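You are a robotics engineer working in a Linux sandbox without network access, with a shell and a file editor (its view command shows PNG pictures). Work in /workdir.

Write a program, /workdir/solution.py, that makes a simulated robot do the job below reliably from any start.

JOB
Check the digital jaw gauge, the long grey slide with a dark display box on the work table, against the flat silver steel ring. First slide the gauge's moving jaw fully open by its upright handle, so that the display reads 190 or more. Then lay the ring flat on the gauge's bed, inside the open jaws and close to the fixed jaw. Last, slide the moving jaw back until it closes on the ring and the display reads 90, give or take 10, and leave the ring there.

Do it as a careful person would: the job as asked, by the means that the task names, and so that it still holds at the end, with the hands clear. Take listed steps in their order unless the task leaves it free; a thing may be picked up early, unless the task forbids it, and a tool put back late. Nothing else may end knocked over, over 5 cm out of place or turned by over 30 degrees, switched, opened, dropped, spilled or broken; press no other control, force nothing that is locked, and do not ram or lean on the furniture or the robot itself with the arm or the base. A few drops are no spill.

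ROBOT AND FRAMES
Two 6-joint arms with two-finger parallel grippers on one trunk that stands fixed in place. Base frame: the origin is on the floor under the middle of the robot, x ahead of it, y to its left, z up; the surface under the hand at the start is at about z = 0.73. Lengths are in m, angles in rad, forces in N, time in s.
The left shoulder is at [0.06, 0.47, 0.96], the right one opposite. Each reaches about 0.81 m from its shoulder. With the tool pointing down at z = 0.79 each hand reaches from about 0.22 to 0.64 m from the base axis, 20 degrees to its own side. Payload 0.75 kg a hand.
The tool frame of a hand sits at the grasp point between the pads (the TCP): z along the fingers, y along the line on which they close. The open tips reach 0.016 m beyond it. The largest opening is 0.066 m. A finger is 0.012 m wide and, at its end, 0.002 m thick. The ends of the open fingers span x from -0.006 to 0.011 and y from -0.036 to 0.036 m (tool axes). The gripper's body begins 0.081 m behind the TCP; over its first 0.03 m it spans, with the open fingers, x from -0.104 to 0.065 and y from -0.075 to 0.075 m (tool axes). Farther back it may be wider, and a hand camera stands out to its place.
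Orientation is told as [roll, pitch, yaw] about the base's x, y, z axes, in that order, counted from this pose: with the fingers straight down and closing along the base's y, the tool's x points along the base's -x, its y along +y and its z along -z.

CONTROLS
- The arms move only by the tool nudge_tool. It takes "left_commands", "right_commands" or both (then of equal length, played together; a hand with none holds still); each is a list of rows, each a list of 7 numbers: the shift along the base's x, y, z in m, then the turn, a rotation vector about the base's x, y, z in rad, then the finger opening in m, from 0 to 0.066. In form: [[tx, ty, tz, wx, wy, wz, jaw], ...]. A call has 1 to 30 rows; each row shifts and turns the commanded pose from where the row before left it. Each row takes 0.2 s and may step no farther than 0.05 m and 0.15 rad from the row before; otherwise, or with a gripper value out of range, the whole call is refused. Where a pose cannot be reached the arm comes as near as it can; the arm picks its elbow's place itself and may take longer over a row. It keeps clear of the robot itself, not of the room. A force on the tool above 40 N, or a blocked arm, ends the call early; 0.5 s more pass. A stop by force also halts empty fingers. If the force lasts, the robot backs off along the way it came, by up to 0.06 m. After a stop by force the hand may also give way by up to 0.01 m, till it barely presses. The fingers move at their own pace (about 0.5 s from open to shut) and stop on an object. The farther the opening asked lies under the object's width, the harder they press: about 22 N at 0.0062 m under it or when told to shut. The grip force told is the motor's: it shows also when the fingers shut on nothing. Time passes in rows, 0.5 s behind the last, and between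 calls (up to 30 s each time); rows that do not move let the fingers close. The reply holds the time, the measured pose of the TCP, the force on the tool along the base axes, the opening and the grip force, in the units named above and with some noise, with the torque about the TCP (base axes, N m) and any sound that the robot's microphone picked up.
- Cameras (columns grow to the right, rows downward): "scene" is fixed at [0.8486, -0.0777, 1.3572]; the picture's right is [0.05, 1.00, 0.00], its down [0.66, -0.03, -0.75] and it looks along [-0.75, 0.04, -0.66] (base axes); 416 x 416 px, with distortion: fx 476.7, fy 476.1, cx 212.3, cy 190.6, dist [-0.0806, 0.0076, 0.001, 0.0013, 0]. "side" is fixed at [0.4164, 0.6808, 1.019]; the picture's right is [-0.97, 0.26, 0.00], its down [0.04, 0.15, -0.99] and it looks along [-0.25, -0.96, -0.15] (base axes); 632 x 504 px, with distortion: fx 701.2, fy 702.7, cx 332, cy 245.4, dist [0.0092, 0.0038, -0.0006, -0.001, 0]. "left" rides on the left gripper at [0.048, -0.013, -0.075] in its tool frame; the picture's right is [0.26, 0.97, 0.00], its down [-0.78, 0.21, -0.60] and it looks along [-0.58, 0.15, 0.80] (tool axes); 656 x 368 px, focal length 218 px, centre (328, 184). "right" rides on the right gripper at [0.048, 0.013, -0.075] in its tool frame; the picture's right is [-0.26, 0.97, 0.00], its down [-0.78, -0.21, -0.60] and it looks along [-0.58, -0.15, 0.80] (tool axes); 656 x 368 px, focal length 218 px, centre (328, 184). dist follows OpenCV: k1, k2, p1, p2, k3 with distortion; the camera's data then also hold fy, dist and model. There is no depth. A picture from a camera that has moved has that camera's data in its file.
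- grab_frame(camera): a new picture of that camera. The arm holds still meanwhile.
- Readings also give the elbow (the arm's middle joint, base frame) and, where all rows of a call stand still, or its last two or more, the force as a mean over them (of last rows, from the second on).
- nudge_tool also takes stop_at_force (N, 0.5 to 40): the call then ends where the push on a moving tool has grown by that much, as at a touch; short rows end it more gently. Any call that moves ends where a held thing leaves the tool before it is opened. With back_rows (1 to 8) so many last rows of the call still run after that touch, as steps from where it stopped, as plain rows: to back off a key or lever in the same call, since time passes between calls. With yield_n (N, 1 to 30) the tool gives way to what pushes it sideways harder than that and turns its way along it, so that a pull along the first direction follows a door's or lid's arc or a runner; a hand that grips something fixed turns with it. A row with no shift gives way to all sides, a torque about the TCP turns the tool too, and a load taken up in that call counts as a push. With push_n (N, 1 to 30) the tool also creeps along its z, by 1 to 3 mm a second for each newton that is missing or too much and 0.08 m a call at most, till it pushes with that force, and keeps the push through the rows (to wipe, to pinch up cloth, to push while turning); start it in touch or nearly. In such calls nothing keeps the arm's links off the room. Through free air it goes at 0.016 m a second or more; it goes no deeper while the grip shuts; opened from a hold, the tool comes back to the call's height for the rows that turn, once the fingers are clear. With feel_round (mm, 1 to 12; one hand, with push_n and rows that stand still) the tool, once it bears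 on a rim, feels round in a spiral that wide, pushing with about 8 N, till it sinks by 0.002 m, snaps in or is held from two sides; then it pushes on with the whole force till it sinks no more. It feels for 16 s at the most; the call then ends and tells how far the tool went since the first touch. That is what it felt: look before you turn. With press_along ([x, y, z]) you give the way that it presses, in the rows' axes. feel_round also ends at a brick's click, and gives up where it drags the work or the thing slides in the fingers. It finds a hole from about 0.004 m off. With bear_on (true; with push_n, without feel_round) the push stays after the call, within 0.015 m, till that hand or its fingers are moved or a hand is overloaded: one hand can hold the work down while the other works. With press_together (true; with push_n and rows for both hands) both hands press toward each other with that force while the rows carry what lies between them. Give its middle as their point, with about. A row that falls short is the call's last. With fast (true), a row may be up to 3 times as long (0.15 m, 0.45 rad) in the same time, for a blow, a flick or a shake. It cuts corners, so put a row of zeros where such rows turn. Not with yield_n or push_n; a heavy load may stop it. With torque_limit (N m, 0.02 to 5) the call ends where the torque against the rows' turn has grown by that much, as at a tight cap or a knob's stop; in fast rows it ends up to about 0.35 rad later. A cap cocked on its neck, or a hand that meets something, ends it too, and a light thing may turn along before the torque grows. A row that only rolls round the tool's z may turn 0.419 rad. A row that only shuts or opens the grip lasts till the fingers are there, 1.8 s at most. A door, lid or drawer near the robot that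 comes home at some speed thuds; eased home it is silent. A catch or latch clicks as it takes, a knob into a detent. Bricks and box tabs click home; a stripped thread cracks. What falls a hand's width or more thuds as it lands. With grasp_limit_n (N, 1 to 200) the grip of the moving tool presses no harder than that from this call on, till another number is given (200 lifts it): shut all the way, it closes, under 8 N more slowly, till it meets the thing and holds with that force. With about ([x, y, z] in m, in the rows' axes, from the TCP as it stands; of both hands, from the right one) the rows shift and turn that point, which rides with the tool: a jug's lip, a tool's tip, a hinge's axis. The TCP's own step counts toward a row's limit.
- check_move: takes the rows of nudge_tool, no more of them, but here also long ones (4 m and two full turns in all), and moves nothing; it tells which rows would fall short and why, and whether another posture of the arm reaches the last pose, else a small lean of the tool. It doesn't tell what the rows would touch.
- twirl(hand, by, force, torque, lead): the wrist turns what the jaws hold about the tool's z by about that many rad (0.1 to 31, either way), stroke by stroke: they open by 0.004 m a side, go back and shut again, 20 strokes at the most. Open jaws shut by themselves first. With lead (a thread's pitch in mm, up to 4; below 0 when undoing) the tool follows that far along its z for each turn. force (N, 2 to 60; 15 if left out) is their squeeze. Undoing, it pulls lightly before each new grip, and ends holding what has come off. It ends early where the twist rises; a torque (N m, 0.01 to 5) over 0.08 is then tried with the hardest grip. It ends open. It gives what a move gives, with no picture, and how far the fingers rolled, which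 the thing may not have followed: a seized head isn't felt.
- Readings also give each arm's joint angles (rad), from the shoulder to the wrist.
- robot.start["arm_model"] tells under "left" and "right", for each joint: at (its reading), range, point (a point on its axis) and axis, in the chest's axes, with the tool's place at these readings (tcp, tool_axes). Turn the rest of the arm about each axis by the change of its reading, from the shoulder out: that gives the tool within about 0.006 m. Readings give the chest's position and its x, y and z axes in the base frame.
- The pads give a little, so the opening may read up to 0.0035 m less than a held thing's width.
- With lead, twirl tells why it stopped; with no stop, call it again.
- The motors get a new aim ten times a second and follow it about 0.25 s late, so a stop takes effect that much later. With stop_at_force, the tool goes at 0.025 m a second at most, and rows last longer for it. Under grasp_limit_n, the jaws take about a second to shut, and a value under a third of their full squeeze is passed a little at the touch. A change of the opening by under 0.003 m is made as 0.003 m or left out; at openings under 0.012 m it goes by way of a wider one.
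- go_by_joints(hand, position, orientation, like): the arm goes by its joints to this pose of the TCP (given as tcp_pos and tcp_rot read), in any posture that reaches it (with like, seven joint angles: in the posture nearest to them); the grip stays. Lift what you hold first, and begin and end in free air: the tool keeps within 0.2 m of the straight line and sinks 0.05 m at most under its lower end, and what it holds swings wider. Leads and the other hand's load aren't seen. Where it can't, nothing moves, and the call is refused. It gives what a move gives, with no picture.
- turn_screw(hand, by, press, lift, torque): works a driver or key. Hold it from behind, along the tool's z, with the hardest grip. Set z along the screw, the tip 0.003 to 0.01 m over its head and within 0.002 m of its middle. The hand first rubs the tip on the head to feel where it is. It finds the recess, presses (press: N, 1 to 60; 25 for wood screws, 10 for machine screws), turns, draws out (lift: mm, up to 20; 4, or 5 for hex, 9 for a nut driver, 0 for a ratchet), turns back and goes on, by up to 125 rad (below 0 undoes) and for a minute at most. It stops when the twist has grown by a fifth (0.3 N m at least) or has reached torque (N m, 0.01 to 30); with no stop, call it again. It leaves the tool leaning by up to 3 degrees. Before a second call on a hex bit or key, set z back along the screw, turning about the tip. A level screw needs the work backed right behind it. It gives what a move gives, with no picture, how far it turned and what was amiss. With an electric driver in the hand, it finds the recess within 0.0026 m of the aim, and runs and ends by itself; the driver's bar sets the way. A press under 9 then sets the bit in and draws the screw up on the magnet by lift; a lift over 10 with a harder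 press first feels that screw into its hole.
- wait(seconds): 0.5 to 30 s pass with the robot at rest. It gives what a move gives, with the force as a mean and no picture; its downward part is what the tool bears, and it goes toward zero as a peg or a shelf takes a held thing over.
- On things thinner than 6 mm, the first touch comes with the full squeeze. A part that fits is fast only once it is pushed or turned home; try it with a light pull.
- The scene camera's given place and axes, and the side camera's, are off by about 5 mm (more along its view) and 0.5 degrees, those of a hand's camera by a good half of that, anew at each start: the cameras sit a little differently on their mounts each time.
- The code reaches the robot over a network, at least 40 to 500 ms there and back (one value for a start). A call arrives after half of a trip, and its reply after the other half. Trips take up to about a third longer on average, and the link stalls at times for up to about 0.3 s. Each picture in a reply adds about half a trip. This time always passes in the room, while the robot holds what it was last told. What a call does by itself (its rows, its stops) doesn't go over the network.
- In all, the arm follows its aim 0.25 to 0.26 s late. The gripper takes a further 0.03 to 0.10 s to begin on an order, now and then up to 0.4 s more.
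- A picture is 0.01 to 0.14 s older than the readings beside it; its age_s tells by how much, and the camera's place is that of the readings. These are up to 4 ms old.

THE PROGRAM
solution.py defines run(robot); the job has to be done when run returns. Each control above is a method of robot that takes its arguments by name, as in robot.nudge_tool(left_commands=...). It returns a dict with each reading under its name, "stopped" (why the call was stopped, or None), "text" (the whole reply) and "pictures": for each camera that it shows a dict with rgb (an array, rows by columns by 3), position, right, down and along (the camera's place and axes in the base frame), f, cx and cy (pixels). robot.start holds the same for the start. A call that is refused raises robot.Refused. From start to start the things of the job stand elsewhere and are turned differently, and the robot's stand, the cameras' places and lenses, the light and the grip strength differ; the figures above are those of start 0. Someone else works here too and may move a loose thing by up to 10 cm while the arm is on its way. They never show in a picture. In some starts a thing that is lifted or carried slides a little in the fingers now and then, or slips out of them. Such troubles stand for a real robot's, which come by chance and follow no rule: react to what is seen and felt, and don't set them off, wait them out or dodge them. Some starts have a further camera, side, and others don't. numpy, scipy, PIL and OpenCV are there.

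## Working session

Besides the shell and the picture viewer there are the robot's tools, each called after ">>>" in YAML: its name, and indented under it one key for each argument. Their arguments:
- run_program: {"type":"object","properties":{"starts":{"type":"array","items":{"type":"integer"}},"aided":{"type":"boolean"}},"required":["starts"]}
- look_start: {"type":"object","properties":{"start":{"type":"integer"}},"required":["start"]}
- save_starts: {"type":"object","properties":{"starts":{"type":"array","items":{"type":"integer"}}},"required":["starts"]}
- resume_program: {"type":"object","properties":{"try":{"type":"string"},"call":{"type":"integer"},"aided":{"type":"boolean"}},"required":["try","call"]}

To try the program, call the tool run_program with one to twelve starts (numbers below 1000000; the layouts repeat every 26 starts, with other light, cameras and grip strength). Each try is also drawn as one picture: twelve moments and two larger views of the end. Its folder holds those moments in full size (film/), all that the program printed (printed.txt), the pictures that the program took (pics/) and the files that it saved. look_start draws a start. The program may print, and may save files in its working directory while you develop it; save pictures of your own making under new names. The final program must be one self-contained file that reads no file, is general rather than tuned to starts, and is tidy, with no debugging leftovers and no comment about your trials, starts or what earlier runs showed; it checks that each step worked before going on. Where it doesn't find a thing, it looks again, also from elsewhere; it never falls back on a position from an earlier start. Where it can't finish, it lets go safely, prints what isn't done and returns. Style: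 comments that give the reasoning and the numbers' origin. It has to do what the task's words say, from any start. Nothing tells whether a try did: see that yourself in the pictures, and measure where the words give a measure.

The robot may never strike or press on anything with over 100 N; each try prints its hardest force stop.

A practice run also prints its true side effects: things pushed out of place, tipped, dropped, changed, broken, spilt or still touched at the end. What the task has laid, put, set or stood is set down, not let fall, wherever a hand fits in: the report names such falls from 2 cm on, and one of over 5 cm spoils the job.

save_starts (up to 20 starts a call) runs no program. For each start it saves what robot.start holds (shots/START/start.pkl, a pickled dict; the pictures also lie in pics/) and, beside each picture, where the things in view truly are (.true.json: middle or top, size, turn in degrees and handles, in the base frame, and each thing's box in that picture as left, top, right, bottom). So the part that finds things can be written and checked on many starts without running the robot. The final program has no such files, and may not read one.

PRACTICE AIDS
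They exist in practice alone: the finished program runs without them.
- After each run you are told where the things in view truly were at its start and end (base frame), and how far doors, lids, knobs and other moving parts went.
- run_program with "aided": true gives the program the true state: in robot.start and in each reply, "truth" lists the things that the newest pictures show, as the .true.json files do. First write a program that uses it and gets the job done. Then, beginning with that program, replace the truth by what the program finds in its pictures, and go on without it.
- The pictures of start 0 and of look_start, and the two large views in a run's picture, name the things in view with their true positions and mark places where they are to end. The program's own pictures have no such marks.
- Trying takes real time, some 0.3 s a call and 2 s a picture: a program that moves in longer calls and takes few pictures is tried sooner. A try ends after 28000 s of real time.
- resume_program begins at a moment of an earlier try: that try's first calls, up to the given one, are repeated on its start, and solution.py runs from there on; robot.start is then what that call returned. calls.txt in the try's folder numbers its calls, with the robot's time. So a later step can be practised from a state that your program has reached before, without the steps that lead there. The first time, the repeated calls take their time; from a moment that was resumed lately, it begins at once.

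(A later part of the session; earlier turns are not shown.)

```bash
cd /workdir && cat dev/p4_job.py
```

```text
# ---------------------------------------------------------------------------------- the job

FAST, STEADY, SLOW = 0.03, 0.015, 0.006  # m a row: in free air, with the ring, close to things
CLOSED_GAP = 2 * RING_OUTER
# The middle of the laid ring's top in the gauge's frame: 10 mm from the fixed jaw, 13 from the display box.
LAID = np.array([RING_OUTER + 0.01, -0.002, RING_HEIGHT])


class Job:
    def __init__(self, robot):
        self.robot = robot
        self.arms = []
        self.arms += [Arm(robot, name, self.arms) for name in ("left", "right")]
        self.gauge = self.gap = self.ring = None
        self.held = None  # the ring in the tool frame of the hand that carries it
        self.opened = False

    # -------------------------------------------------------------------------- looking

    def register(self, view, pivot, shift, twist):
        """Corrects a view's pose by the gauge in it and measures the gap; tells if that worked."""
        outline = gauge_outline(self.gauge, self.gap, view.pose.p)
        if self.ring:
            outline = outline[~hidden(outline[:, :3], view.pose.p, [ring_solid(self.ring)])]
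        found = fit(view, outline, pivot, np.r_[3 * [shift], 3 * [twist], 0.003], self.gauge.R[:, 0])
        dbg("  register q %.2f n %d" % (quality(found.hits, 80), np.isfinite(found.hits).sum()), "move", mm(found.motion.out(pivot) - pivot), mm(turn_vector(found.motion.R)), "doubt", mm(found.doubt), "gap", self.gap and mm(self.gap + found.slide), truth(self.gauge))  # DBG
        if quality(found.hits, 80) < 0.42:
            return False
        view.pose = found.motion.inverse().times(view.pose)
        if self.gap is not None:
            self.gap += found.slide
        return True

    def see_gauge(self, arm):
        view, doubt = arm.look(), arm.doubt()
        if self.held:
            self.ring = arm.pose.times(self.held)
        if self.register(view, arm.pose.p, 0.009 * doubt, 0.05 * doubt):
            arm.correct(view.pose)
            view.pose = arm.pose.times(arm.mount)
            dbg("  offsets", mm(arm.offsets), "tcp in gauge", mm(self.gauge.into(arm.pose.p)))  # DBG
        return view

    def see_handle(self, arm):
        self.see_gauge(arm)
        if arm.doubt() > 0.6:
            raise Setback(f"the {arm.name} camera does not show the gauge")

    def see_ring(self, arm):
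        """Finds the ring again, in the hand or close to where it was seen last."""
        view = self.see_gauge(arm)
        expected = arm.pose.times(self.held) if self.held else self.ring
        for shift, tilt in ((0.004, 0.04), (0.012, 0.15)):
            worth, ring = fit_ring(view, expected, self.gauge, self.gap, shift, tilt)
            dbg("  ring q %.2f" % worth, mm(self.gauge.into(ring.p)), "tilt", mm(ring.R[:2, 2]), "moved", mm(ring.p - expected.p), "in tool", mm(arm.pose.into(ring.p)), mm(arm.pose.R.T @ ring.R[:, 2]), truth(self.gauge))  # DBG
            # The fingers hide a part of a held ring, but neither can another thing be taken for it.
            if worth > (0.33 if self.held else 0.5):
                self.ring = ring
                self.held = self.held and arm.pose.inverse().times(ring)
                return
        raise Setback("the ring is not where it was")

    def overviews(self):
        """Views of the whole place: the fixed camera's, then, one by one, the hands' from above."""
        picture = self.robot.grab_frame(camera="scene")["pictures"]["scene"]
        yield View(picture, camera_pose(picture)), 0.5

    def survey(self):
        """Finds the gauge, the gap and the ring afresh."""
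        for view, doubt in self.overviews():
            self.gap = self.ring = None
            if self.gauge is None:
                worth, gauge = find_gauge(view)
                if worth < 0.45:
                    continue
                self.gauge = gauge
            if not self.register(view, self.gauge.p, 0.009 * doubt, 0.02 * doubt):
                continue
            self.gap = find_gap(view, self.gauge)
            worth, ring = find_ring(view, self.gauge, self.gap)
            dbg("survey ring q %.2f" % worth, mm(self.gauge.into(ring.p)), ring.p, "tilt", mm(ring.R[:2, 2]), "gap", mm(self.gap), truth(self.gauge))  # DBG
            if worth > 0.55:
                self.ring = ring
                self.register(view, self.gauge.p, 0.002, 0.005)
                return
        raise Setback("the gauge or the ring is not to be seen")

    def ring_is_laid(self):
        u, v, z = self.gauge.into(self.ring.p) - LAID
        return abs(u) < 0.016 and abs(v) < 0.014 and abs(z) < 0.006 and self.ring.R[2, 2] > np.cos(0.1)

    # -------------------------------------------------------------------------- moving

    def approach(self, arm, target, look, distances, about=TCP):
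        """Closes in on target(0) by stages, and leaves each only when a picture shows the hand in line."""
        for distance in distances:
            for _ in range(4):
                arm.go(target(distance), SLOW if distance < 0.035 else STEADY, 0.0015 + 0.02 * distance, about)
                look(arm)
                miss = np.linalg.norm(arm.pose.out(about) - target(distance).out(about))
                dbg("stage", distance, "miss", mm(arm.pose.out(about) - target(distance).out(about)), mm(arm.pose.apart(target(distance))[1]))  # DBG
                if miss < 0.003 + 0.03 * distance:
                    break
            else:
                raise Setback(f"the {arm.name} hand does not come into line")

    def withdraw(self, arm):
        """Lets go, draws the hand back the way it came, and parks it in front of its shoulder."""
        if arm.load is not None:
            self.set_down(arm)
        if arm.opening < arm.width - 0.003:
            arm.set_opening(min(arm.width + 0.025, FULLY_OPEN))
        self.held = None
        if arm.pose.p[2] < SAFE_HEIGHT - 0.02:
            arm.go(backed(arm.pose, 0.04), SLOW, touching=True)
            arm.go(aloft(arm.pose), FAST)
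        arm.opening = FULLY_OPEN
        parked = Pose(arm.points[1] + [0.24, 0, 0.09], HAND_DOWN)
        if arm.pose.apart(parked)[0] > 0.03:
            arm.go(parked, FAST, 0.02)

    def slide(self, goal):
        """Slides the jaw by its handle until it stops at goal, or as far as one grip reaches."""
        arm, axes, end = plan_stroke(self.arms, self.gauge, self.gap, goal)
        arm.go(aloft(knob_grip(self.gauge, self.gap, axes)), FAST)
        self.see_handle(arm)
        self.approach(arm, lambda by: backed(knob_grip(self.gauge, self.gap, axes), by), self.see_handle, (0.045, 0.0))
        arm.set_opening(0.0)
        if abs(arm.width - 2 * KNOB_RADIUS) > 0.006:
            raise Setback("the fingers have missed the handle")
        self.see_gauge(arm)

        sign, trail = np.sign(end - self.gap), 0.002
        for _ in range(10):
            before, start = self.gap, arm.pose
            left = sign * (end - before)
            # Each leg starts where the hand is, so that no sideways strain builds up. It asks for
            # as much more as the soft arm trailed in the one before. The last leg is a short one,
            # and asks for 3 mm more, some 5 N, to meet the stop.
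            last = left < 0.02
            ask = trail + (max(left, 0) + 0.003 if last else min(left - 0.012, 0.05))
            arm.go(start.shifted(sign * ask * self.gauge.R[:, 0]), SLOW if last else 0.01, touching=True)
            self.gap = np.clip(before + (arm.pose.p - start.p) @ self.gauge.R[:, 0], *sorted((before, goal)))
            self.see_gauge(arm)
            dbg("leg ask %.1f moved %.1f gap %.1f trail %.1f" % tuple(mm([ask, sign * (self.gap - before), self.gap, trail])), truth(self.gauge))  # DBG
            if last and sign * (end - self.gap) < (0.0025 if end == goal else 0.01):
                return
            trail = np.clip(ask - sign * (self.gap - before), -0.005, 0.01)
        raise Setback("the jaw does not come to its stop")

    def holding(self, point, axes):
        """The hand's pose, turned about like axes, in which the ring is level at this point."""
        axes = tipped(axes @ self.held.R[:, 2]).T @ axes
        return Pose(point - axes @ self.held.p, axes)

    def grip_ring(self, move, goal):
        arm, origin = move.arm, self.ring

        def grip(by):
            if np.linalg.norm(self.ring.p - origin.p) > 0.025:
                raise Setback("the ring has been moved")
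            return backed(ring_grip(self.ring, move.pick, move.side), by)

        arm.opening = RING_OPENING
        if arm.angles_when_seen is None:
            # The ring alone does not tell how the hand is off: look at the gauge first.
            arm.go(aloft(ring_grip(goal, move.place, move.side)), FAST)
            self.see_handle(arm)
        arm.go(aloft(grip(0)), FAST)
        self.see_ring(arm)
        self.approach(arm, grip, self.see_ring, (0.09, 0.04, 0.006))
        arm.go(grip(-0.001), SLOW, touching=True)
        arm.set_opening(0.0)
        self.held = arm.pose.inverse().times(self.ring)
        self.check_hold(arm)

    def check_hold(self, arm):
        if abs(arm.width - (RING_OUTER - RING_INNER)) > 0.006:
            arm.load = self.held = None
            raise Setback("the ring is not in the fingers")
        try:
            self.see_ring(arm)
        except Setback:
            # The fingers hide much of it, but their opening shows that it is there.
            self.ring = arm.pose.times(self.held)

    def drag(self, arm, point, axes, within):
        """Slides the ring to point over what it lies on, with a look every 0.05 m."""
        for _ in range(8):
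            way = point - self.ring.p
            distance = np.linalg.norm(way[:2])
            dbg("drag", mm(way))  # DBG
            if distance < within:
                return
            to = np.r_[self.ring.p[:2] + way[:2] * min(1, 0.05 / distance), point[2] - 0.001]
            arm.go(self.holding(to, axes), SLOW, about=self.held.p, touching=True)
            self.check_hold(arm)
        raise Setback("the ring does not slide")

    def headroom(self):
        """How far the ring may sink before it comes within 8 mm of a part of the gauge, or down on the bed."""
        u, v, z = self.gauge.into(self.ring.p)
        floor = 0.0
        for (u0, u1, v0, v1, _, top), at in ((FIXED_JAW, u), (DISPLAY_BOX, u), (MOVING_JAW, u - self.gap)):
            if np.hypot(max(u0 - at, at - u1, 0), max(v0 - v, v - v1, 0)) < RING_OUTER + 0.002:
                floor = max(floor, top + 0.008)
        return z - RING_HEIGHT - floor

    def carry(self, move):
        """Lifts the ring over the display box and sets it down on the bed, with a look after each leg."""
        arm, goal = move.arm, move.to.p
        for _ in range(16):
            arm.load = self.held.p
            *aside, height = self.ring.p - goal
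            dbg("carry", mm(self.gauge.into(self.ring.p) - LAID), "M %.2f" % arm.moment(arm.angles + arm.offsets, arm.load))  # DBG
            if np.linalg.norm(aside) < 0.03:
                if height < 0.012:
                    break
                # The shoulder cannot draw the ring back up, so each correction comes with a step down.
                drop = np.clip(self.headroom(), 0, min(0.03, height - 0.007))
                point, axes, step = goal + (height - drop) * UP, move.place, SLOW
            elif height > CARRY_HEIGHT - 0.01:
                # Stop 12 mm short: farther out it can always go.
                inwards = unit((arm.points[0] - goal) * [1, 1, 0])
                point, axes, step = goal + CARRY_HEIGHT * UP + 0.012 * inwards, move.place, STEADY
            else:
                # Just off the table at first, and out from under the slab.
                point, axes, step = self.ring.p + 0.012 * UP, move.pick, SLOW
                point[0] = max(point[0], SLAB[1] + RING_OUTER + 0.02)
                if self.ring.p[2] > TABLE + RING_HEIGHT + 0.005:
                    point[2] = goal[2] + CARRY_HEIGHT
            try:
                arm.go(self.holding(point, axes), step, 0.012, self.held.p)
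            except Setback as setback:
                print("Stopped:", setback)
                arm.lift_limit -= 0.03
            self.check_hold(arm)
        else:
            raise Setback("the ring does not come into place")
        self.set_down(arm)
        self.check_hold(arm)
        self.drag(arm, goal, move.place, 0.007)

    def set_down(self, arm):
        """Lowers the ring until the hand sinks no more. Aiming as for an empty hand passes its weight on."""
        arm.load = None
        for _ in range(15):
            before = arm.pose
            arm.go(before.shifted(-0.005 * UP), SLOW / 2, touching=True)
            dbg("set down", mm(arm.pose.p - before.p))  # DBG
            if arm.pose.p[2] > before.p[2] - 0.002:
                break

    def lay_ring(self):
        goal = Pose(self.gauge.out(LAID), np.eye(3))
        move = min((plan_ring(self.arms, self.gauge, self.gap, self.ring, goal, haven) for haven in HAVENS),
                   key=lambda move: move.cost)
        if move.cost > UNWORKABLE:
            raise Setback("there is no room to grip the ring")
        self.grip_ring(move, goal)
        if move.lifted:
            self.carry(move)
        else:
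            self.drag(move.arm, move.to.p, move.pick, 0.012)

    # -------------------------------------------------------------------------- the order of steps

    def next_step(self):
        """Looks how things stand and does what is due; tells whether the job is done."""
        for arm in self.arms:
            self.withdraw(arm)
        self.survey()
        is_open = self.gap > FULL_GAP - 0.005
        self.opened = self.opened or is_open
        if self.opened and self.ring_is_laid():
            if self.gap < CLOSED_GAP + 0.004:
                return True
            self.slide(CLOSED_GAP)
        elif is_open:
            self.lay_ring()
        else:
            self.slide(FULL_GAP)
        return False


def run(robot):
    job = Job(robot)
    for _ in range(10):
        try:
            if job.next_step():
                print("Done: the jaw is closed on the ring.")
                return
        except Setback as setback:
            print("Setback:", setback)
    print("Not done.")
```

```bash
cd /workdir && ls runs | tail -30; for r in $(ls runs | grep -E "^01[5-9]"); do echo == $r; head -c 600 runs/$r/printed.txt; done 2>/dev/null | head -120
```

```text
003_start0
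004_start12
005_start26
005_start6
006_start0
007_start0
008_start0
009_start0
010_start0
011_start0
012_start0
013_start0
014_start1
015_start0
015_start17
015_start19
015_start20
015_start5
016_start0
017_start28
017_start29
017_start30
017_start32
017_start33
017_start34
017_start35
017_start45
== 015_start0
Done: the jaw is closed on the ring.
== 015_start17
Done: the jaw is closed on the ring.
== 015_start19
Setback: stopped in row 3 (left hand): the force on the tool passed its limit at 40 N (the readings are from after the stop); the commanded pose is now the measured one
Done: the jaw is closed on the ring.
== 015_start20
Setback: stopped in row 1 (right hand): the force on the tool passed its limit at 40 N (the readings are from after the stop); the commanded pose is now the measured one
Done: the jaw is closed on the ring.
== 015_start5
Done: the jaw is closed on the ring.
== 016_start0
(0.745, 0, 60, "right hand would fall short: row 17, 18, 19, 20, 21, 22, 23, 24, 25, 26, 27, 28, 29 (row 17: the arm would meet the robot's body; short by 0.004 m and 0.0 rad; no clear posture reaches the last pose from here)")
== 017_start28
Done: the jaw is closed on the ring.
== 017_start29
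Done: the jaw is closed on the ring.
== 017_start30
Done: the jaw is closed on the ring.
== 017_start32
Done: the jaw is closed on the ring.
== 017_start33
Done: the jaw is closed on the ring.
== 017_start34
Setback: the left arm cannot reach
Setback: the left arm cannot reach
Setback: the left arm cannot reach
Setback: the left arm cannot reach
Setback: the left arm cannot reach
Setback: the left arm cannot reach
Setback: the left arm cannot reach
Not done.
== 017_start35
Setback: stopped in row 4 (right hand): the force on the tool passed its limit at 40 N (the readings are from after the stop); the commanded pose is now the measured one
Setback: stopped in row 4 (right hand): the force on the tool passed its limit at 40 N (the readings are from after the stop); the commanded pose is now the measured one
Done: the jaw is closed on the ring.
== 017_start45
Setback: the ring is not where it was
Setback: stopped in row 1 (left hand): the force on the tool passed its limit at 40 N (the readings are from after the stop); the commanded pose is now the measured one
Not done.
```

```bash
cd /workdir && grep -n -E "stroke|leg ask|carry \[|drag|PRINT|survey|option|stage|set down" runs/017_start34/dbg.txt | sed -e 's/  */ /g' | cut -c1-170 | head -70; echo; tail -22 runs/017_start34/dbg.txt | sed -e 's/  */ /g' | cut -c1-220
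```

```text
7: 6.6 survey ring q 0.96 [148. 158.3 -4.8] [0.2674 0.0256 0.7472] tilt [7.5 5.8] gap 10.0 TRUE ring [146.8 157.4 -4. ] tilt 0 gap 10.0
9: 6.6 stroke right yaw 20 lean 20 to 0.105 [1.6 0.8 0.8 1.4 7.3 inf inf] [inf 2.8 2.2 2.2 2.7 3. 2.7]
22: 18.9 stage 0.045 miss [-1.6 -0.2 -1.7] 10.9
28: 22.1 stage 0.0 miss [ 0.1 -0.5 -2. ] 14.9
38: 26.7 leg ask 52.0 moved 46.8 gap 58.1 trail 2.0 TRUE ring [146.8 157.4 -4. ] tilt 0 gap 57.7
44: 29.0 leg ask 39.9 moved 35.2 gap 93.2 trail 5.2 TRUE ring [146.8 157.4 -4. ] tilt 0 gap 92.0
50: 31.4 leg ask 19.2 moved 14.2 gap 107.5 trail 4.7 TRUE ring [146.8 157.4 -4. ] tilt 0 gap 106.2
60: 41.7 survey ring q 0.96 [147.8 158.3 -4.8] [0.2674 0.0254 0.7472] tilt [8.3 7.2] gap 106.0 TRUE ring [146.8 157.4 -4. ] tilt 0 gap 106.3
62: 41.7 stroke left yaw 0 lean 15 to 0.200 [0.6 0.5 0.5 0.5 0.5 0.5 0.5] [inf 1.1 1. 0.9 0.9 0.9 0.6]
77: 53.1 stage 0.045 miss [-1.5 0.6 1.8] 10.6
83: 56.2 stage 0.0 miss [-0.4 0.9 0.3] 12.4
93: 61.0 leg ask 52.0 moved 50.9 gap 158.1 trail 2.0 TRUE ring [146.8 157.4 -4. ] tilt 0 gap 158.7
99: 63.3 leg ask 31.0 moved 30.0 gap 188.1 trail 1.1 TRUE ring [146.8 157.4 -4. ] tilt 0 gap 189.3
105: 65.4 leg ask 16.0 moved 11.4 gap 199.5 trail 1.0 TRUE ring [146.8 157.4 -4. ] tilt 0 gap 200.0
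115: 74.5 survey ring q 0.97 [148.3 157.5 -4. ] [0.268 0.0261 0.748 ] tilt [6.3 5.3] gap 198.0 TRUE ring [146.8 157.4 -4. ] tilt 0 gap 200.0
117: 74.5 option 7.2 left -1 carry 7.2 left -1 lean -10 yaw -0 -> -0
118: 74.5 option 9.8 right 1 carry 8.6 left -1 lean -10 yaw -0 -> -0
119: 74.5 option 15.0 right 1 carry 13.3 right 1 lean -10 yaw 10 -> 80
120: 74.5 option 9.3 left -1 carry 7.2 right -1 lean -10 yaw -0 -> 30
121: 74.5 option 7.2 left -1 carry 7.2 left -1 lean -10 yaw -0 -> -0
122: 74.5 option 8.1 left -1 carry 6.9 left -1 lean -10 yaw -70 -> -10
123: 74.5 option 9.4 left 1 carry 7.8 left -1 lean -10 yaw -80 -> -10
124: 74.5 option 10.0 left 1 carry 8.0 left -1 lean -15 yaw -160 -> -50
143: 92.6 stage 0.09 miss [-4.3 0.4 2.8] 18.2
150: 95.1 stage 0.04 miss [-1.5 -1.3 2.5] 5.0
161: 100.5 stage 0.006 miss [-3.1 -0.5 -0.3] 15.4
168: 102.4 stage 0.006 miss [ 0.8 -1.2 0.3] 11.2
176: 105.7 carry [ 90.9 160.9 -22.4] M 1.10
183: 107.7 carry [ 90.1 159.6 -11.5] M 1.11
190: 112.6 carry [ 87.2 154.9 81. ] M 1.08
197: 116.5 carry [ 6.9 4.5 83. ] M 1.39
204: 119.2 carry [-3.7 -1.1 53.5] M 1.44
211: 122.0 carry [-1.1 1.5 22.7] M 1.44
218: 124.2 carry [-4. -2. 3.6] M 1.44
221: 126.2 set down [-1.1 1.4 -5.8]
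224: 127.6 set down [ 0.4 -0.2 -0.1]
229: 127.6 drag [-0.7 1.9 1.6]
233: 131.9 PRINT Setback: the left arm cannot reach
236: 134.3 PRINT Setback: the left arm cannot reach
239: 136.7 PRINT Setback: the left arm cannot reach
240: 136.7 PRINT Setback: the left arm cannot reach
241: 136.7 PRINT Setback: the left arm cannot reach
242: 136.7 PRINT Setback: the left arm cannot reach
243: 136.7 PRINT Setback: the left arm cannot reach
244: 136.7 PRINT Not done.

 127.6 follow left 2 way [-1 1 1 -1 -1 -1] short [ 0.7 12.1 -8. -1.2 0.3 1.2] fric [ 3.5 22.1 10.8 1.7 6. 4.9] droop [ 1.1 -17. -4.3 1.1 4.2 4.6] err [-0.2 0. -4.8 4. 1.9 0.3] False
 127.6 set down [ 0.4 -0.2 -0.1]
 127.6 #77 grab_frame {'camera': 'left'}
 127.6 register q 0.73 n 93 move [ 1.6 -0.3 -0.6] [-0.2 5.5 6.5] doubt [0.3 0.9 0.3 4.3 5.5 2.9 1.1] gap 200.7 TRUE ring [52.2 -3.4 18. ] tilt 0 gap 200.0
 127.6 offsets [ 6.7 76.5 -155.8 10.8 93.2 34.5] tcp in gauge [ 86.1 -12.9 18.8]
 127.6 ring q 0.80 [53. -2.2 16.4] tilt [-40. 14.4] moved [0.1 0.1 0.3] in tool [ 2.7 -34.6 2.2] [ -51.7 13.4 -998.6] TRUE ring [52.2 -3.4 18. ] tilt 0 gap 200.0
 127.6 drag [-0.7 1.9 1.6]
 129.6 #78 left [0.4469, 0.0163, 0.7669] F [3.2, -4.0, 12.1] w 0.0447 0.1
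 131.9 #79 left [0.4426, 0.0166, 0.8018] F [1.9, -2.6, -8.0] w 0.0455 0.1
 131.9 follow left 7 way [ 1 -1 -1 -1 1 -1] short [ -0.5 -11.6 9.1 -1.3 -7.4 0.3] fric [ 3.5 22.1 10.8 1.7 6. 4.9] droop [ 1.1 -17. -4.3 1.1 4.2 4.6] err [ 1. -0.4 4.2 -7. -7.1 -0. ] False
 131.9 PRINT Setback: the left arm cannot reach
 134.3 #80 left [0.4392, 0.0144, 0.8381] F [4.4, -5.2, -7.2] w 0.0455 0.1
 134.3 follow left 7 way [ 1 -1 -1 -1 1 -1] short [ -2.8 -13.2 16. 0.9 -10.9 -1.7] fric [ 3.5 22.1 10.8 1.7 6. 4.9] droop [ 1.1 -17. -4.3 1.1 4.2 4.6] err [ 1.1 0.9 3. -6.8 -4.2 0.3] False
 134.3 PRINT Setback: the left arm cannot reach
 136.7 #81 left [0.4373, 0.0104, 0.874] F [-16.5, 23.0, -3.0] w 0.0455 0.1
 136.7 follow left 7 way [ 1 1 -1 -1 1 -1] short [ -1.5 -19. 24.3 -2.4 -15.8 0.5] fric [ 3.5 22.1 10.8 1.7 6. 4.9] droop [ 1.1 -17. -4.3 1.1 4.2 4.6] err [ 1.2 0.8 4. -6.9 -8.4 0.8] False
 136.7 PRINT Setback: the left arm cannot reach
 136.7 PRINT Setback: the left arm cannot reach
 136.7 PRINT Setback: the left arm cannot reach
 136.7 PRINT Setback: the left arm cannot reach
 136.7 PRINT Setback: the left arm cannot reach
 136.7 PRINT Not done.
```

```bash
cd /workdir && grep -E "carry \[|drag|PRINT|survey|stage|set down|ring q" runs/017_start35/dbg.txt | sed -e 's/  */ /g' | cut -c1-230 | head -70
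```

```text
 6.7 survey ring q 0.90 [212.9 207.6 -4.1] [ 0.2987 -0.0144 0.7479] tilt [10.6 -2.4] gap 10.0 TRUE ring [210.6 207.3 -4. ] tilt 0 gap 10.0
 22.2 stage 0.045 miss [-1.2 1.9 2.4] 4.8
 27.6 stage 0.0 miss [-1.8 -0.3 -1.1] 2.2
 42.1 PRINT Setback: stopped in row 4 (right hand): the force on the tool passed its limit at 40 N (the readings are from after the stop); the commanded pose is now the measured one
 53.1 survey ring q 0.91 [212.6 207.7 -4. ] [ 0.2986 -0.0147 0.748 ] tilt [10.4 -1.5] gap 200.0 TRUE ring [210.6 207.3 -4. ] tilt 0 gap 200.0
 67.4 ring q 0.96 [213.2 207.6 -2.7] tilt [7.4 0.5] moved [-0.1 0.6 1.3] in tool [ 17. 44.6 177. ] [-126.8 -25.3 -991.6] TRUE ring [210.6 207.3 -4. ] tilt 0 gap 200.0
 71.4 ring q 0.95 [214.2 209.1 -2.4] tilt [ 4.2 -9.6] moved [-1.7 0.6 0.3] in tool [ 1.3 38. 88.5] [ -81.7 -7.2 -996.6] TRUE ring [210.6 207.3 -4. ] tilt 0 gap 200.0
 71.4 stage 0.09 miss [-0.8 -2.2 -0.6] 9.3
 74.9 ring q 0.83 [219.6 215.8 5.2] tilt [16.6 -1.4] moved [-7.8 3.7 7.7] in tool [ 2.2 36.4 38.4] [ -80.7 -0.9 -996.7] TRUE ring [210.6 207.3 -4. ] tilt 0 gap 200.0
 74.9 stage 0.04 miss [-0.3 -1.4 -0.8] 10.4
 80.0 ring q 0.84 [221.4 216.8 4.5] tilt [ 3.8 -6.5] moved [-1.4 1.6 -0.7] in tool [ 0.9 34.9 6.8] [ -74.6 3.9 -997.2] TRUE ring [210.6 207.3 -4. ] tilt 0 gap 200.0
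 80.0 stage 0.006 miss [-1.4 0.3 1.3] 13.3
 83.3 ring q 0.84 [220.1 218.8 4.8] tilt [29.4 -2.4] moved [-1. -2.4 0.6] in tool [ 2. 33.9 -1.2] [-115.5 7.8 -993.3] TRUE ring [208.9 208.7 -4. ] tilt 0 gap 200.0
 83.3 drag [ 37.2 -61.5 -8.8]
 86.7 ring q 0.83 [182.5 208.4 4.6] tilt [-20.4 -33.7] moved [ 0.3 0. -0.4] in tool [ 1.7 33.9 -0.7] [-102.7 -4.1 -994.7] TRUE ring [171.9 199.8 -3. ] tilt 2 gap 200.0
 86.7 drag [ 18.5 -27.3 -8.6]
 89.4 ring q 0.83 [165.9 204.7 4.1] tilt [ -8.1 -30.9] moved [ 0. 0. -0.1] in tool [ 1.7 34. -0.6] [-101.7 -5. -994.8] TRUE ring [155.8 196.4 -3. ] tilt 1 gap 200.0
 89.4 drag [ 11. -12. -8.1]
 91.8 ring q 0.87 [165.4 204.9 4.3] tilt [ 24.2 -14.9] moved [-0.5 -0. 0.5] in tool [ 2.1 33.8 -1.2] [-125.3 7.9 -992.1] TRUE ring [154.8 196.6 -3. ] tilt 1 gap 200.0
 91.8 drag [ 11.1 -11.5 -8.3]
 94.5 ring q 0.83 [164.9 203.7 4.1] tilt [-17.9 -32.8] moved [ 0.5 0. -0.4] in tool [ 1.7 33.9 -0.7] [-105.4 -4. -994.4] TRUE ring [154.6 195.6 -3. ] tilt 2 gap 200.0
 94.5 drag [ 9.8 -11.2 -8.1]
 96.6 ring q 0.84 [164.5 203.6 3.6] tilt [ -8.7 -21.3] moved [-0. -0. 0.] in tool [ 1.7 33.9 -0.7] [-104.3 -5.3 -994.5] TRUE ring [154.6 195.6 -3. ] tilt 1 gap 200.0
 96.6 drag [ 9.6 -10.9 -7.6]
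 99.0 ring q 0.87 [163.5 203.1 4.1] tilt [ 22.4 -13.8] moved [-0.5 -0. 0.5] in tool [ 2.1 33.8 -1.2] [-127.2 7.7 -991.8] TRUE ring [153.4 194.9 -3. ] tilt 1 gap 200.0
 99.0 drag [ 8.9 -10.1 -8.1]
 101.2 ring q 0.83 [162.5 201.7 4. ] tilt [-19.1 -29. ] moved [ 0.4 0. -0.4] in tool [ 1.7 33.9 -0.8] [-111.9 -4. -993.7] TRUE ring [152.2 194.1 -3. ] tilt 2 gap 200.0
 101.2 drag [ 7.3 -9.3 -8. ]
 111.2 survey ring q 0.91 [154.2 194. -4. ] [ 0.3254 -0.0684 0.748 ] tilt [ 9.8 -0.5] gap 200.0 TRUE ring [151.9 193.1 -4. ] tilt 0 gap 200.0
 123.3 ring q 0.95 [153.6 194.2 -3.6] tilt [ 8.2 -7.7] moved [-0. -0.6 0.5] in tool [ -8.2 -16.1 180.3] [-156.4 -8.7 -987.7] TRUE ring [151.9 193.1 -4. ] tilt 0 gap 200.0
 128.5 ring q 0.93 [154. 195.1 -2.6] tilt [ 1.9 -17.8] moved [-1. 0.2 1. ] in tool [ 0.9 -34.9 92.8] [-155.2 4.9 -987.9] TRUE ring [151.9 193.1 -4. ] tilt 0 gap 200.0
 128.5 stage 0.09 miss [0.3 0.9 3.4] 25.0
 133.2 ring q 0.89 [153.8 195.1 -3.5] tilt [ -0.6 -28.7] moved [ 0. -0.1 -0.9] in tool [ 1.8 -36.1 39.8] [-161.5 1.3 -986.9] TRUE ring [151.9 193.1 -4. ] tilt 0 gap 200.0
 133.2 stage 0.04 miss [-1. 0.5 0.3] 12.5
 136.1 ring q 0.88 [154.7 195.2 -3.3] tilt [ -8.1 -25.7] moved [-0.2 0.8 0.2] in tool [ 0.3 -35.6 5.2] [-174.1 10.4 -984.7] TRUE ring [151.9 193.1 -4. ] tilt 0 gap 200.0
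 136.1 stage 0.006 miss [-0.5 -1.6 -0.5] 14.0
 139.3 ring q 0.71 [156.4 196.8 -4.5] tilt [-13.8 -22.4] moved [-2.9 1.8 0.2] in tool [ 1.4 -34.8 0.4] [-178.4 2.6 -984. ] TRUE ring [154.6 195.6 -4. ] tilt 0 gap 200.0
 139.3 carry [101.4 198.8 -22.5] M 1.07
 141.5 ring q 0.71 [156.1 197.3 -1.5] tilt [-1.2 4.7] moved [ 0. 0.1 -0. ] in tool [ 1.4 -34.8 0.4] [-177.2 3.4 -984.2] TRUE ring [153.8 196.8 0. ] tilt 2 gap 200.0
 141.5 carry [101.1 199.3 -19.5] M 1.08
 143.5 ring q 0.71 [152.5 197.7 3.5] tilt [ 8.3 15.5] moved [ 0. 0. -0.] in tool [ 1.4 -34.8 0.5] [-176.8 3.5 -984.2] TRUE ring [150.9 197.5 5. ] tilt 3 gap 200.0
 143.5 carry [ 97.5 199.7 -14.5] M 1.07
 148.5 ring q 0.60 [154. 191.4 97.1] tilt [ -8.5 -43.9] moved [ 0.1 -0.6 -0.8] in tool [ 2.1 -34.9 1.1] [-131.1 4.9 -991.4] TRUE ring [154.6 191.5 98. ] tilt 1 gap 200.0
 148.5 carry [ 99. 193.4 79.1] M 1.04
 153.5 ring q 0.72 [ 60.9 0.6 109. ] tilt [-89.5 -10.1] moved [-0.2 0.5 -1.1] in tool [ 2.3 -34.4 2.2] [ -93.7 16.6 -995.5] TRUE ring [ 58.9 -0.9 108. ] tilt 4 gap 200.0
 153.5 carry [ 5.9 2.6 91. ] M 1.37
 156.3 ring q 0.65 [62.2 -6.6 83.5] tilt [-40. -6.5] moved [-0. -0.2 -0.1] in tool [ 2.4 -34.6 2.3] [ -86.2 15.5 -996.2] TRUE ring [58.5 -7. 82. ] tilt 1 gap 200.0
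 156.3 carry [ 7.2 -4.6 65.5] M 1.41
 159.1 ring q 0.71 [57.5 -4.9 52.4] tilt [-11.6 -7.7] moved [ 0.2 0. -0.1] in tool [ 2.2 -34.6 2.3] [ -85.1 20.7 -996.2] TRUE ring [52.9 -4.6 51. ] tilt 2 gap 200.0
 159.1 carry [ 2.5 -2.9 34.4] M 1.41
 161.7 ring q 0.58 [56.2 -5.2 29.5] tilt [ 29.9 -11.2] moved [ 0.5 -0.2 0.2] in tool [ 1.8 -35. 2.2] [-111.9 3. -993.7] TRUE ring [52.7 -5.6 29. ] tilt 2 gap 200.0
 161.7 carry [ 1.2 -3.2 11.5] M 1.41
 163.7 set down [ -0.9 -1. -12.7]
 165.1 set down [ 1.5 0.7 -0.5]
 165.1 ring q 0.41 [56.1 -6. 17.3] tilt [43.4 21.2] moved [0.4 0.3 0.8] in tool [ 1.3 -34.9 1.4] [-146.3 22.4 -989. ] TRUE ring [51.7 -5.4 18. ] tilt 0 gap 200.0
 165.1 drag [-3.6 -2. 0.7]
 175.5 survey ring q 0.89 [51.7 -4. 17.7] [ 0.5417 -0.1224 0.7697] tilt [ 9.6 -5.4] gap 200.0 TRUE ring [51.7 -5.4 18. ] tilt 0 gap 200.0
 188.1 stage 0.045 miss [ 1. -1. 2.6] 4.0
 191.2 stage 0.0 miss [-0.5 1. -1.1] 8.4
 200.4 PRINT Setback: stopped in row 4 (right hand): the force on the tool passed its limit at 40 N (the readings are from after the stop); the commanded pose is now the measured one
 209.6 survey ring q 0.89 [44.1 -5. 18.4] [ 0.5444 -0.1296 0.7704] tilt [ 8.7 -5.1] gap 88.0 TRUE ring [43.5 -5.5 18. ] tilt 0 gap 86.9
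 209.6 PRINT Done: the jaw is closed on the ring.
```

```bash
cd /workdir && for r in 015_start20 017_start45 015_start19 017_start35; do echo == $r; grep -B7 -A3 "PRINT Setback: stopped" runs/$r/dbg.txt | grep -v follow | sed -e 's/  */ /g' | cut -c1-190; done
```

```text
== 015_start20
 113.6 #77 grab_frame {'camera': 'right'}
 113.6 register q 0.39 n 48 move [-0.1 -0.5 -0.1] [ 0. 6.1 11.5] doubt [0.7 0.6 0.2 2.3 3.4 9.9 1.1] gap 205.8 TRUE ring [54.6 -1.9 18. ] tilt 0 gap 200.0
 113.6 ring q 0.00 [55.4 -3.1 18.3] tilt [-5.7 3.7] moved [0. 0. 0.] in tool [ 1.8 -34.9 0.8] [-333. -29.1 -942.5] TRUE ring [54.6 -1.9 18. ] tilt 0 gap 200.0
 113.6 ring q 0.00 [55.4 -3.1 18.3] tilt [-5.7 3.7] moved [0. 0. 0.] in tool [ 1.8 -34.9 0.8] [-333. -29.1 -942.5] TRUE ring [54.6 -1.9 18. ] tilt 0 gap 200.0
 113.6 drag [-1. -0.7 -0.3]
 114.7 #78 right [0.5381, -0.0462, 0.7699] F [17.3, 19.4, 0.9] w 0.0373 0.0 stopped in row 1 (right hand): the force on the tool passed its limit at 40 N (the readings are from after the sto
 114.7 PRINT Setback: stopped in row 1 (right hand): the force on the tool passed its limit at 40 N (the readings are from after the stop); the commanded pose is now the measured one
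 116.9 #79 right [0.529, -0.0442, 0.8228] F [24.5, 23.1, -5.2] w 0.0444 0.1
 118.5 #80 right [0.4917, -0.0476, 0.9459] F [8.0, 8.3, -4.2] w 0.0444 0.1
== 017_start45
 305.4 set down [ 1.3 -1.1 -0.3]
 305.4 #167 grab_frame {'camera': 'left'}
 305.4 register q 0.63 n 82 move [ 0.3 0. -0.2] [-3.4 3.5 -1.1] doubt [0.4 1.7 0.5 8.9 7.9 6.8 1.3] gap 200.6 TRUE ring [52.6 -1.5 18. ] tilt 0 gap 200.0
 305.4 offsets [-32.4 -1.9 2.3 68.2 55.4 49.2] tcp in gauge [ 85.7 -15.6 18.2]
 305.4 ring q 0.44 [54.4 -2.4 17. ] tilt [-23. 28.9] moved [0.3 0.4 1.1] in tool [ -0.2 -33.9 1. ] [-337.7 32.9 -940.7] TRUE ring [52.6 -1.5 18. ] tilt 0 gap 200.0
 305.4 drag [-0.6 0.5 1. ]
 306.9 #168 left [0.4942, -0.0007, 0.7763] F [7.1, -9.1, 0.8] w 0.0381 0.0 stopped in row 1 (left hand): the force on the tool passed its limit at 40 N (the readings are from after the stop)
 306.9 PRINT Setback: stopped in row 1 (left hand): the force on the tool passed its limit at 40 N (the readings are from after the stop); the commanded pose is now the measured one
 309.2 #169 left [0.4799, -0.0013, 0.8125] F [16.8, -21.7, -7.9] w 0.0458 0.1
 311.1 #170 left [0.4353, 0.0006, 0.9394] F [4.3, -5.6, -6.2] w 0.0458 0.0
== 015_start19
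 178.2 #121 left [0.4735, 0.0223, 0.8347] F [-14.3, 15.6, 8.3] w 0.0273 32.8
 178.2 #122 grab_frame {'camera': 'left'}
 178.2 register q 0.66 n 217 move [-2.8 0.9 -0.2] [3.3 2.3 2.1] doubt [0.4 1.3 0.3 5.5 3.4 5.3 1.2] gap 98.2 TRUE ring [51.4 -2.2 18. ] tilt 0 gap 96.6
 178.2 offsets [ -43.5 58. -114.5 77.6 115.5 27.5] tcp in gauge [114.4 -2.6 77. ]
 178.2 leg ask 39.9 moved 43.8 gap 98.2 trail 0.0 TRUE ring [51.4 -2.2 18. ] tilt 0 gap 96.6
 180.0 #123 left [0.4755, 0.0149, 0.8342] F [10.5, -16.5, 5.8] w 0.0272 33.1 stopped in row 3 (left hand): the force on the tool passed its limit at 40 N (the readings are from after the sto
 180.0 PRINT Setback: stopped in row 3 (left hand): the force on the tool passed its limit at 40 N (the readings are from after the stop); the commanded pose is now the measured one
 181.3 #124 left [0.4754, 0.0149, 0.8341] F [0.4, -1.7, 1.2] w 0.0522 0.2
 183.6 #125 left [0.4707, 0.0157, 0.848] F [13.5, -16.6, -6.0] w 0.0522 0.0
== 017_start35
 39.6 #24 right [0.503, 0.0261, 0.8281] F [-14.8, -24.1, 5.2] w 0.027 33.3
 39.6 #25 grab_frame {'camera': 'right'}
 39.6 register q 0.73 n 318 move [-0.3 -0.2 0.2] [-0.1 3. 3.1] doubt [0.3 0.6 0.3 2.5 2.8 2.6 0.6] gap 187.1 TRUE ring [210.6 207.3 -4. ] tilt 0 gap 186.7
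 39.6 offsets [ 13. 11.9 -19.6 -47.9 41.8 -35.3] tcp in gauge [204.2 0.2 77.2]
 39.6 leg ask 26.6 moved 25.6 gap 187.1 trail 0.2 TRUE ring [210.6 207.3 -4. ] tilt 0 gap 186.7
 42.1 #26 right [0.5002, 0.0397, 0.8279] F [0.3, 0.4, 0.9] w 0.0268 32.9 stopped in row 4 (right hand): the force on the tool passed its limit at 40 N (the readings are from after the stop);
 42.1 PRINT Setback: stopped in row 4 (right hand): the force on the tool passed its limit at 40 N (the readings are from after the stop); the commanded pose is now the measured one
 43.4 #27 right [0.5004, 0.0396, 0.8281] F [-1.4, -3.6, 0.4] w 0.052 0.0
 45.8 #28 right [0.4777, 0.0342, 0.8661] F [6.1, 8.7, -6.7] w 0.052 0.0
--
 198.2 #117 right [0.5299, -0.0539, 0.834] F [26.5, 20.9, -9.0] w 0.0252 33.3
 198.2 #118 grab_frame {'camera': 'right'}
 198.2 register q 0.67 n 217 move [-0.8 -4.3 1.5] [6.8 4.5 2.4] doubt [0.4 0.9 0.3 3.8 3.2 4.4 0.9] gap 104.8 TRUE ring [51.7 -5.4 18. ] tilt 0 gap 100.8
 198.2 offsets [ 30. 26. -46.3 -103.5 77.2 30.5] tcp in gauge [123.6 -2.6 75.9]
 198.2 leg ask 41.4 moved 41.6 gap 104.8 trail -3.0 TRUE ring [51.7 -5.4 18. ] tilt 0 gap 100.8
 200.4 #119 right [0.5332, -0.0681, 0.834] F [0.4, -0.7, -4.0] w 0.0252 33.0 stopped in row 4 (right hand): the force on the tool passed its limit at 40 N (the readings are from after the st
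 200.4 PRINT Setback: stopped in row 4 (right hand): the force on the tool passed its limit at 40 N (the readings are from after the stop); the commanded pose is now the measured one
 201.7 #120 right [0.5337, -0.0685, 0.8339] F [-4.0, -4.2, -0.7] w 0.0502 0.0
 204.1 #121 right [0.5183, -0.0806, 0.8732] F [17.9, 14.4, -4.9] w 0.0502 0.1
```

```bash
cd /workdir && grep -h -E "leg ask" runs/01[457]_*/dbg.txt | sed -e 's/  */ /g' | awk '{print $4, $6, $8, $10, $NF}' | column -c 200 | head -60; grep -E "survey|PRINT|option" runs/017_start45/dbg.txt | sed -e 's/  */ /g' | cut -c1-150 | head -70
```

```text
 6.4 survey ring q 0.98 [153.3 188. -3.5] [0.2802 0.0333 0.7485] tilt [12.1 -3.3] gap 8.0 TRUE ring [151.6 187.1 -4. ] tilt 0 gap 10.0
 44.7 survey ring q 0.98 [153.2 188.1 -3.5] [0.2802 0.0333 0.7485] tilt [11.5 -2.7] gap 76.0 TRUE ring [151.6 187.1 -4. ] tilt 0 gap 76.4
 79.8 survey ring q 0.98 [154.1 188.8 -4.5] [0.2792 0.0339 0.7475] tilt [14.7 -5.1] gap 200.0 TRUE ring [151.6 187.1 -4. ] tilt 0 gap 200.0
 79.8 option 10.7 left -1 carry 10.7 left -1 lean -20 yaw -80 -> -40
 79.8 option 9.7 right 1 carry 8.9 left -1 lean -20 yaw -0 -> -10
 79.8 option 12.9 right 1 carry 11.8 right -1 lean -20 yaw 110 -> 30
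 79.8 option 13.2 left -1 carry 11.6 right -1 lean -20 yaw 100 -> 20
 79.8 option 13.6 left -1 carry 10.7 right -1 lean -20 yaw 10 -> 20
 79.8 option 10.7 left -1 carry 10.7 left -1 lean -20 yaw -80 -> -40
 79.8 option 10.0 left -1 carry 9.2 left -1 lean -20 yaw -0 -> -10
 79.8 option 10.2 left 1 carry 9.1 left -1 lean -20 yaw -0 -> -10
 79.8 option 10.5 left 1 carry 9.0 left -1 lean -20 yaw 90 -> -10
 118.0 survey ring q 0.98 [125.8 186.4 -4.8] [0.2882 0.007 0.7472] tilt [11.8 -1.8] gap 200.0 TRUE ring [123.2 184.4 -4. ] tilt 0 gap 200.0
 118.0 option 9.3 left -1 carry 9.3 left -1 lean -20 yaw -0 -> -10
 118.0 option 12.7 left -1 carry 12.0 right -1 lean -20 yaw 110 -> 30
 118.0 option 12.9 left -1 carry 11.7 right -1 lean -20 yaw 100 -> 30
 118.0 option 12.8 right -1 carry 10.9 right -1 lean -20 yaw 10 -> 20
 118.0 option 9.3 left -1 carry 9.3 left -1 lean -20 yaw -0 -> -10
 118.0 option 8.9 left -1 carry 8.2 left -1 lean -20 yaw -0 -> -10
 118.0 option 9.2 left -1 carry 8.1 left -1 lean -20 yaw -0 -> -10
 118.0 option 10.6 left 1 carry 9.0 left -1 lean -20 yaw -0 -> -10
 118.0 option 10.9 left 1 carry 9.1 left -1 lean -20 yaw 90 -> -10
 158.1 survey ring q 0.97 [150.2 180.3 -4.2] [0.2884 0.0321 0.7478] tilt [12.5 -0.1] gap 200.0 TRUE ring [147.6 178.8 -4. ] tilt 0 gap 200.0
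 158.1 option 9.5 left -1 carry 9.5 left -1 lean -20 yaw -0 -> -10
 158.1 option 9.2 right 1 carry 8.5 left -1 lean -20 yaw -0 -> -10
 158.1 option 12.6 left -1 carry 11.5 right -1 lean -20 yaw 110 -> 30
 158.1 option 13.1 left -1 carry 11.5 right -1 lean -20 yaw 100 -> 30
 158.1 option 13.7 left -1 carry 10.9 right -1 lean -20 yaw 10 -> 20
 158.1 option 9.5 left -1 carry 9.5 left -1 lean -20 yaw -0 -> -10
 158.1 option 9.4 left -1 carry 8.7 left -1 lean -20 yaw -0 -> -10
 158.1 option 10.4 left 1 carry 9.3 left -1 lean -20 yaw -0 -> -10
 158.1 option 11.1 left 1 carry 9.7 left -1 lean -20 yaw 90 -> -10
 194.9 survey ring q 0.96 [123.3 178.4 -4.5] [0.2966 0.0064 0.7475] tilt [ 6.9 -7.6] gap 200.0 TRUE ring [121.4 176.6 -4. ] tilt 0 gap 200.0
 194.9 option 8.4 left -1 carry 8.4 left -1 lean -20 yaw -0 -> -10
 194.9 option 12.4 right 1 carry 11.7 right -1 lean -20 yaw 110 -> 30
 194.9 option 13.0 left -1 carry 11.7 right -1 lean -20 yaw 100 -> 30
 194.9 option 12.6 right -1 carry 10.8 right -1 lean -20 yaw 10 -> 20
 194.9 option 8.4 left -1 carry 8.4 left -1 lean -20 yaw -0 -> -10
 194.9 option 8.7 right 1 carry 7.9 left -1 lean -20 yaw -0 -> -10
 194.9 option 9.3 left -1 carry 8.2 left -1 lean -20 yaw -0 -> -10
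 194.9 option 10.6 left -1 carry 9.2 left -1 lean -20 yaw -0 -> -10
 194.9 option 11.7 left 1 carry 9.8 left -1 lean -20 yaw 90 -> -10
 212.9 PRINT Setback: the ring is not where it was
 221.6 survey ring q 0.98 [207.4 140.5 -3.7] [0.3138 0.0971 0.7483] tilt [16.8 -2.9] gap 200.0 TRUE ring [205.3 139.8 -4. ] tilt 0 gap 200.0
 221.6 option 9.2 left -1 carry 9.2 left -1 lean -20 yaw 10 -> -10
 221.6 option 9.3 left 1 carry 8.5 left -1 lean -20 yaw -0 -> -10
 221.6 option 9.2 left 1 carry 8.1 left -1 lean -20 yaw -0 -> -10
 221.6 option 10.5 left 1 carry 9.1 left -1 lean -20 yaw -0 -> -10
 221.6 option 12.8 left -1 carry 11.0 right -1 lean -20 yaw 100 -> 30
 221.6 option 13.6 left -1 carry 11.3 right -1 lean -20 yaw 100 -> 30
 221.6 option 14.5 left -1 carry 10.8 right -1 lean -20 yaw 10 -> 20
 221.6 option 9.2 left -1 carry 9.2 left -1 lean -20 yaw 10 -> -10
 221.6 option 11.0 left 1 carry 10.1 left -1 lean -20 yaw 90 -> -10
 259.4 survey ring q 0.95 [160.6 149.7 -4.4] [0.3157 0.0495 0.7476] tilt [14.6 1. ] gap 200.0 TRUE ring [158.1 148.6 -4. ] tilt 0 gap 200.0
 259.4 option 7.6 left -1 carry 7.6 left -1 lean -20 yaw -0 -> -10
 259.4 option 8.3 left 1 carry 7.6 left -1 lean -20 yaw -0 -> -10
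 259.4 option 12.3 left -1 carry 11.2 right -1 lean -20 yaw 100 -> 30
 259.4 option 12.8 left -1 carry 11.2 right -1 lean -20 yaw 100 -> 30
 259.4 option 13.1 right -1 carry 10.9 right -1 lean -20 yaw 10 -> 20
 259.4 option 7.6 left -1 carry 7.6 left -1 lean -20 yaw -0 -> -10
 259.4 option 9.3 left -1 carry 8.5 left -1 lean -20 yaw 10 -> -10
 259.4 option 10.3 left 1 carry 9.1 left -1 lean -20 yaw 90 -> -10
 306.9 PRINT Setback: stopped in row 1 (left hand): the force on the tool passed its limit at 40 N (the readings are from after the stop); the command
 315.5 survey ring q 0.79 [53.3 -1.8 18. ] [ 0.4881 -0.0195 0.77 ] tilt [22.6 11.6] gap 200.0 TRUE ring [52.6 -1.5 18. ] tilt 0 gap 200.0
 337.8 PRINT Not done.bash: column: command not found
```

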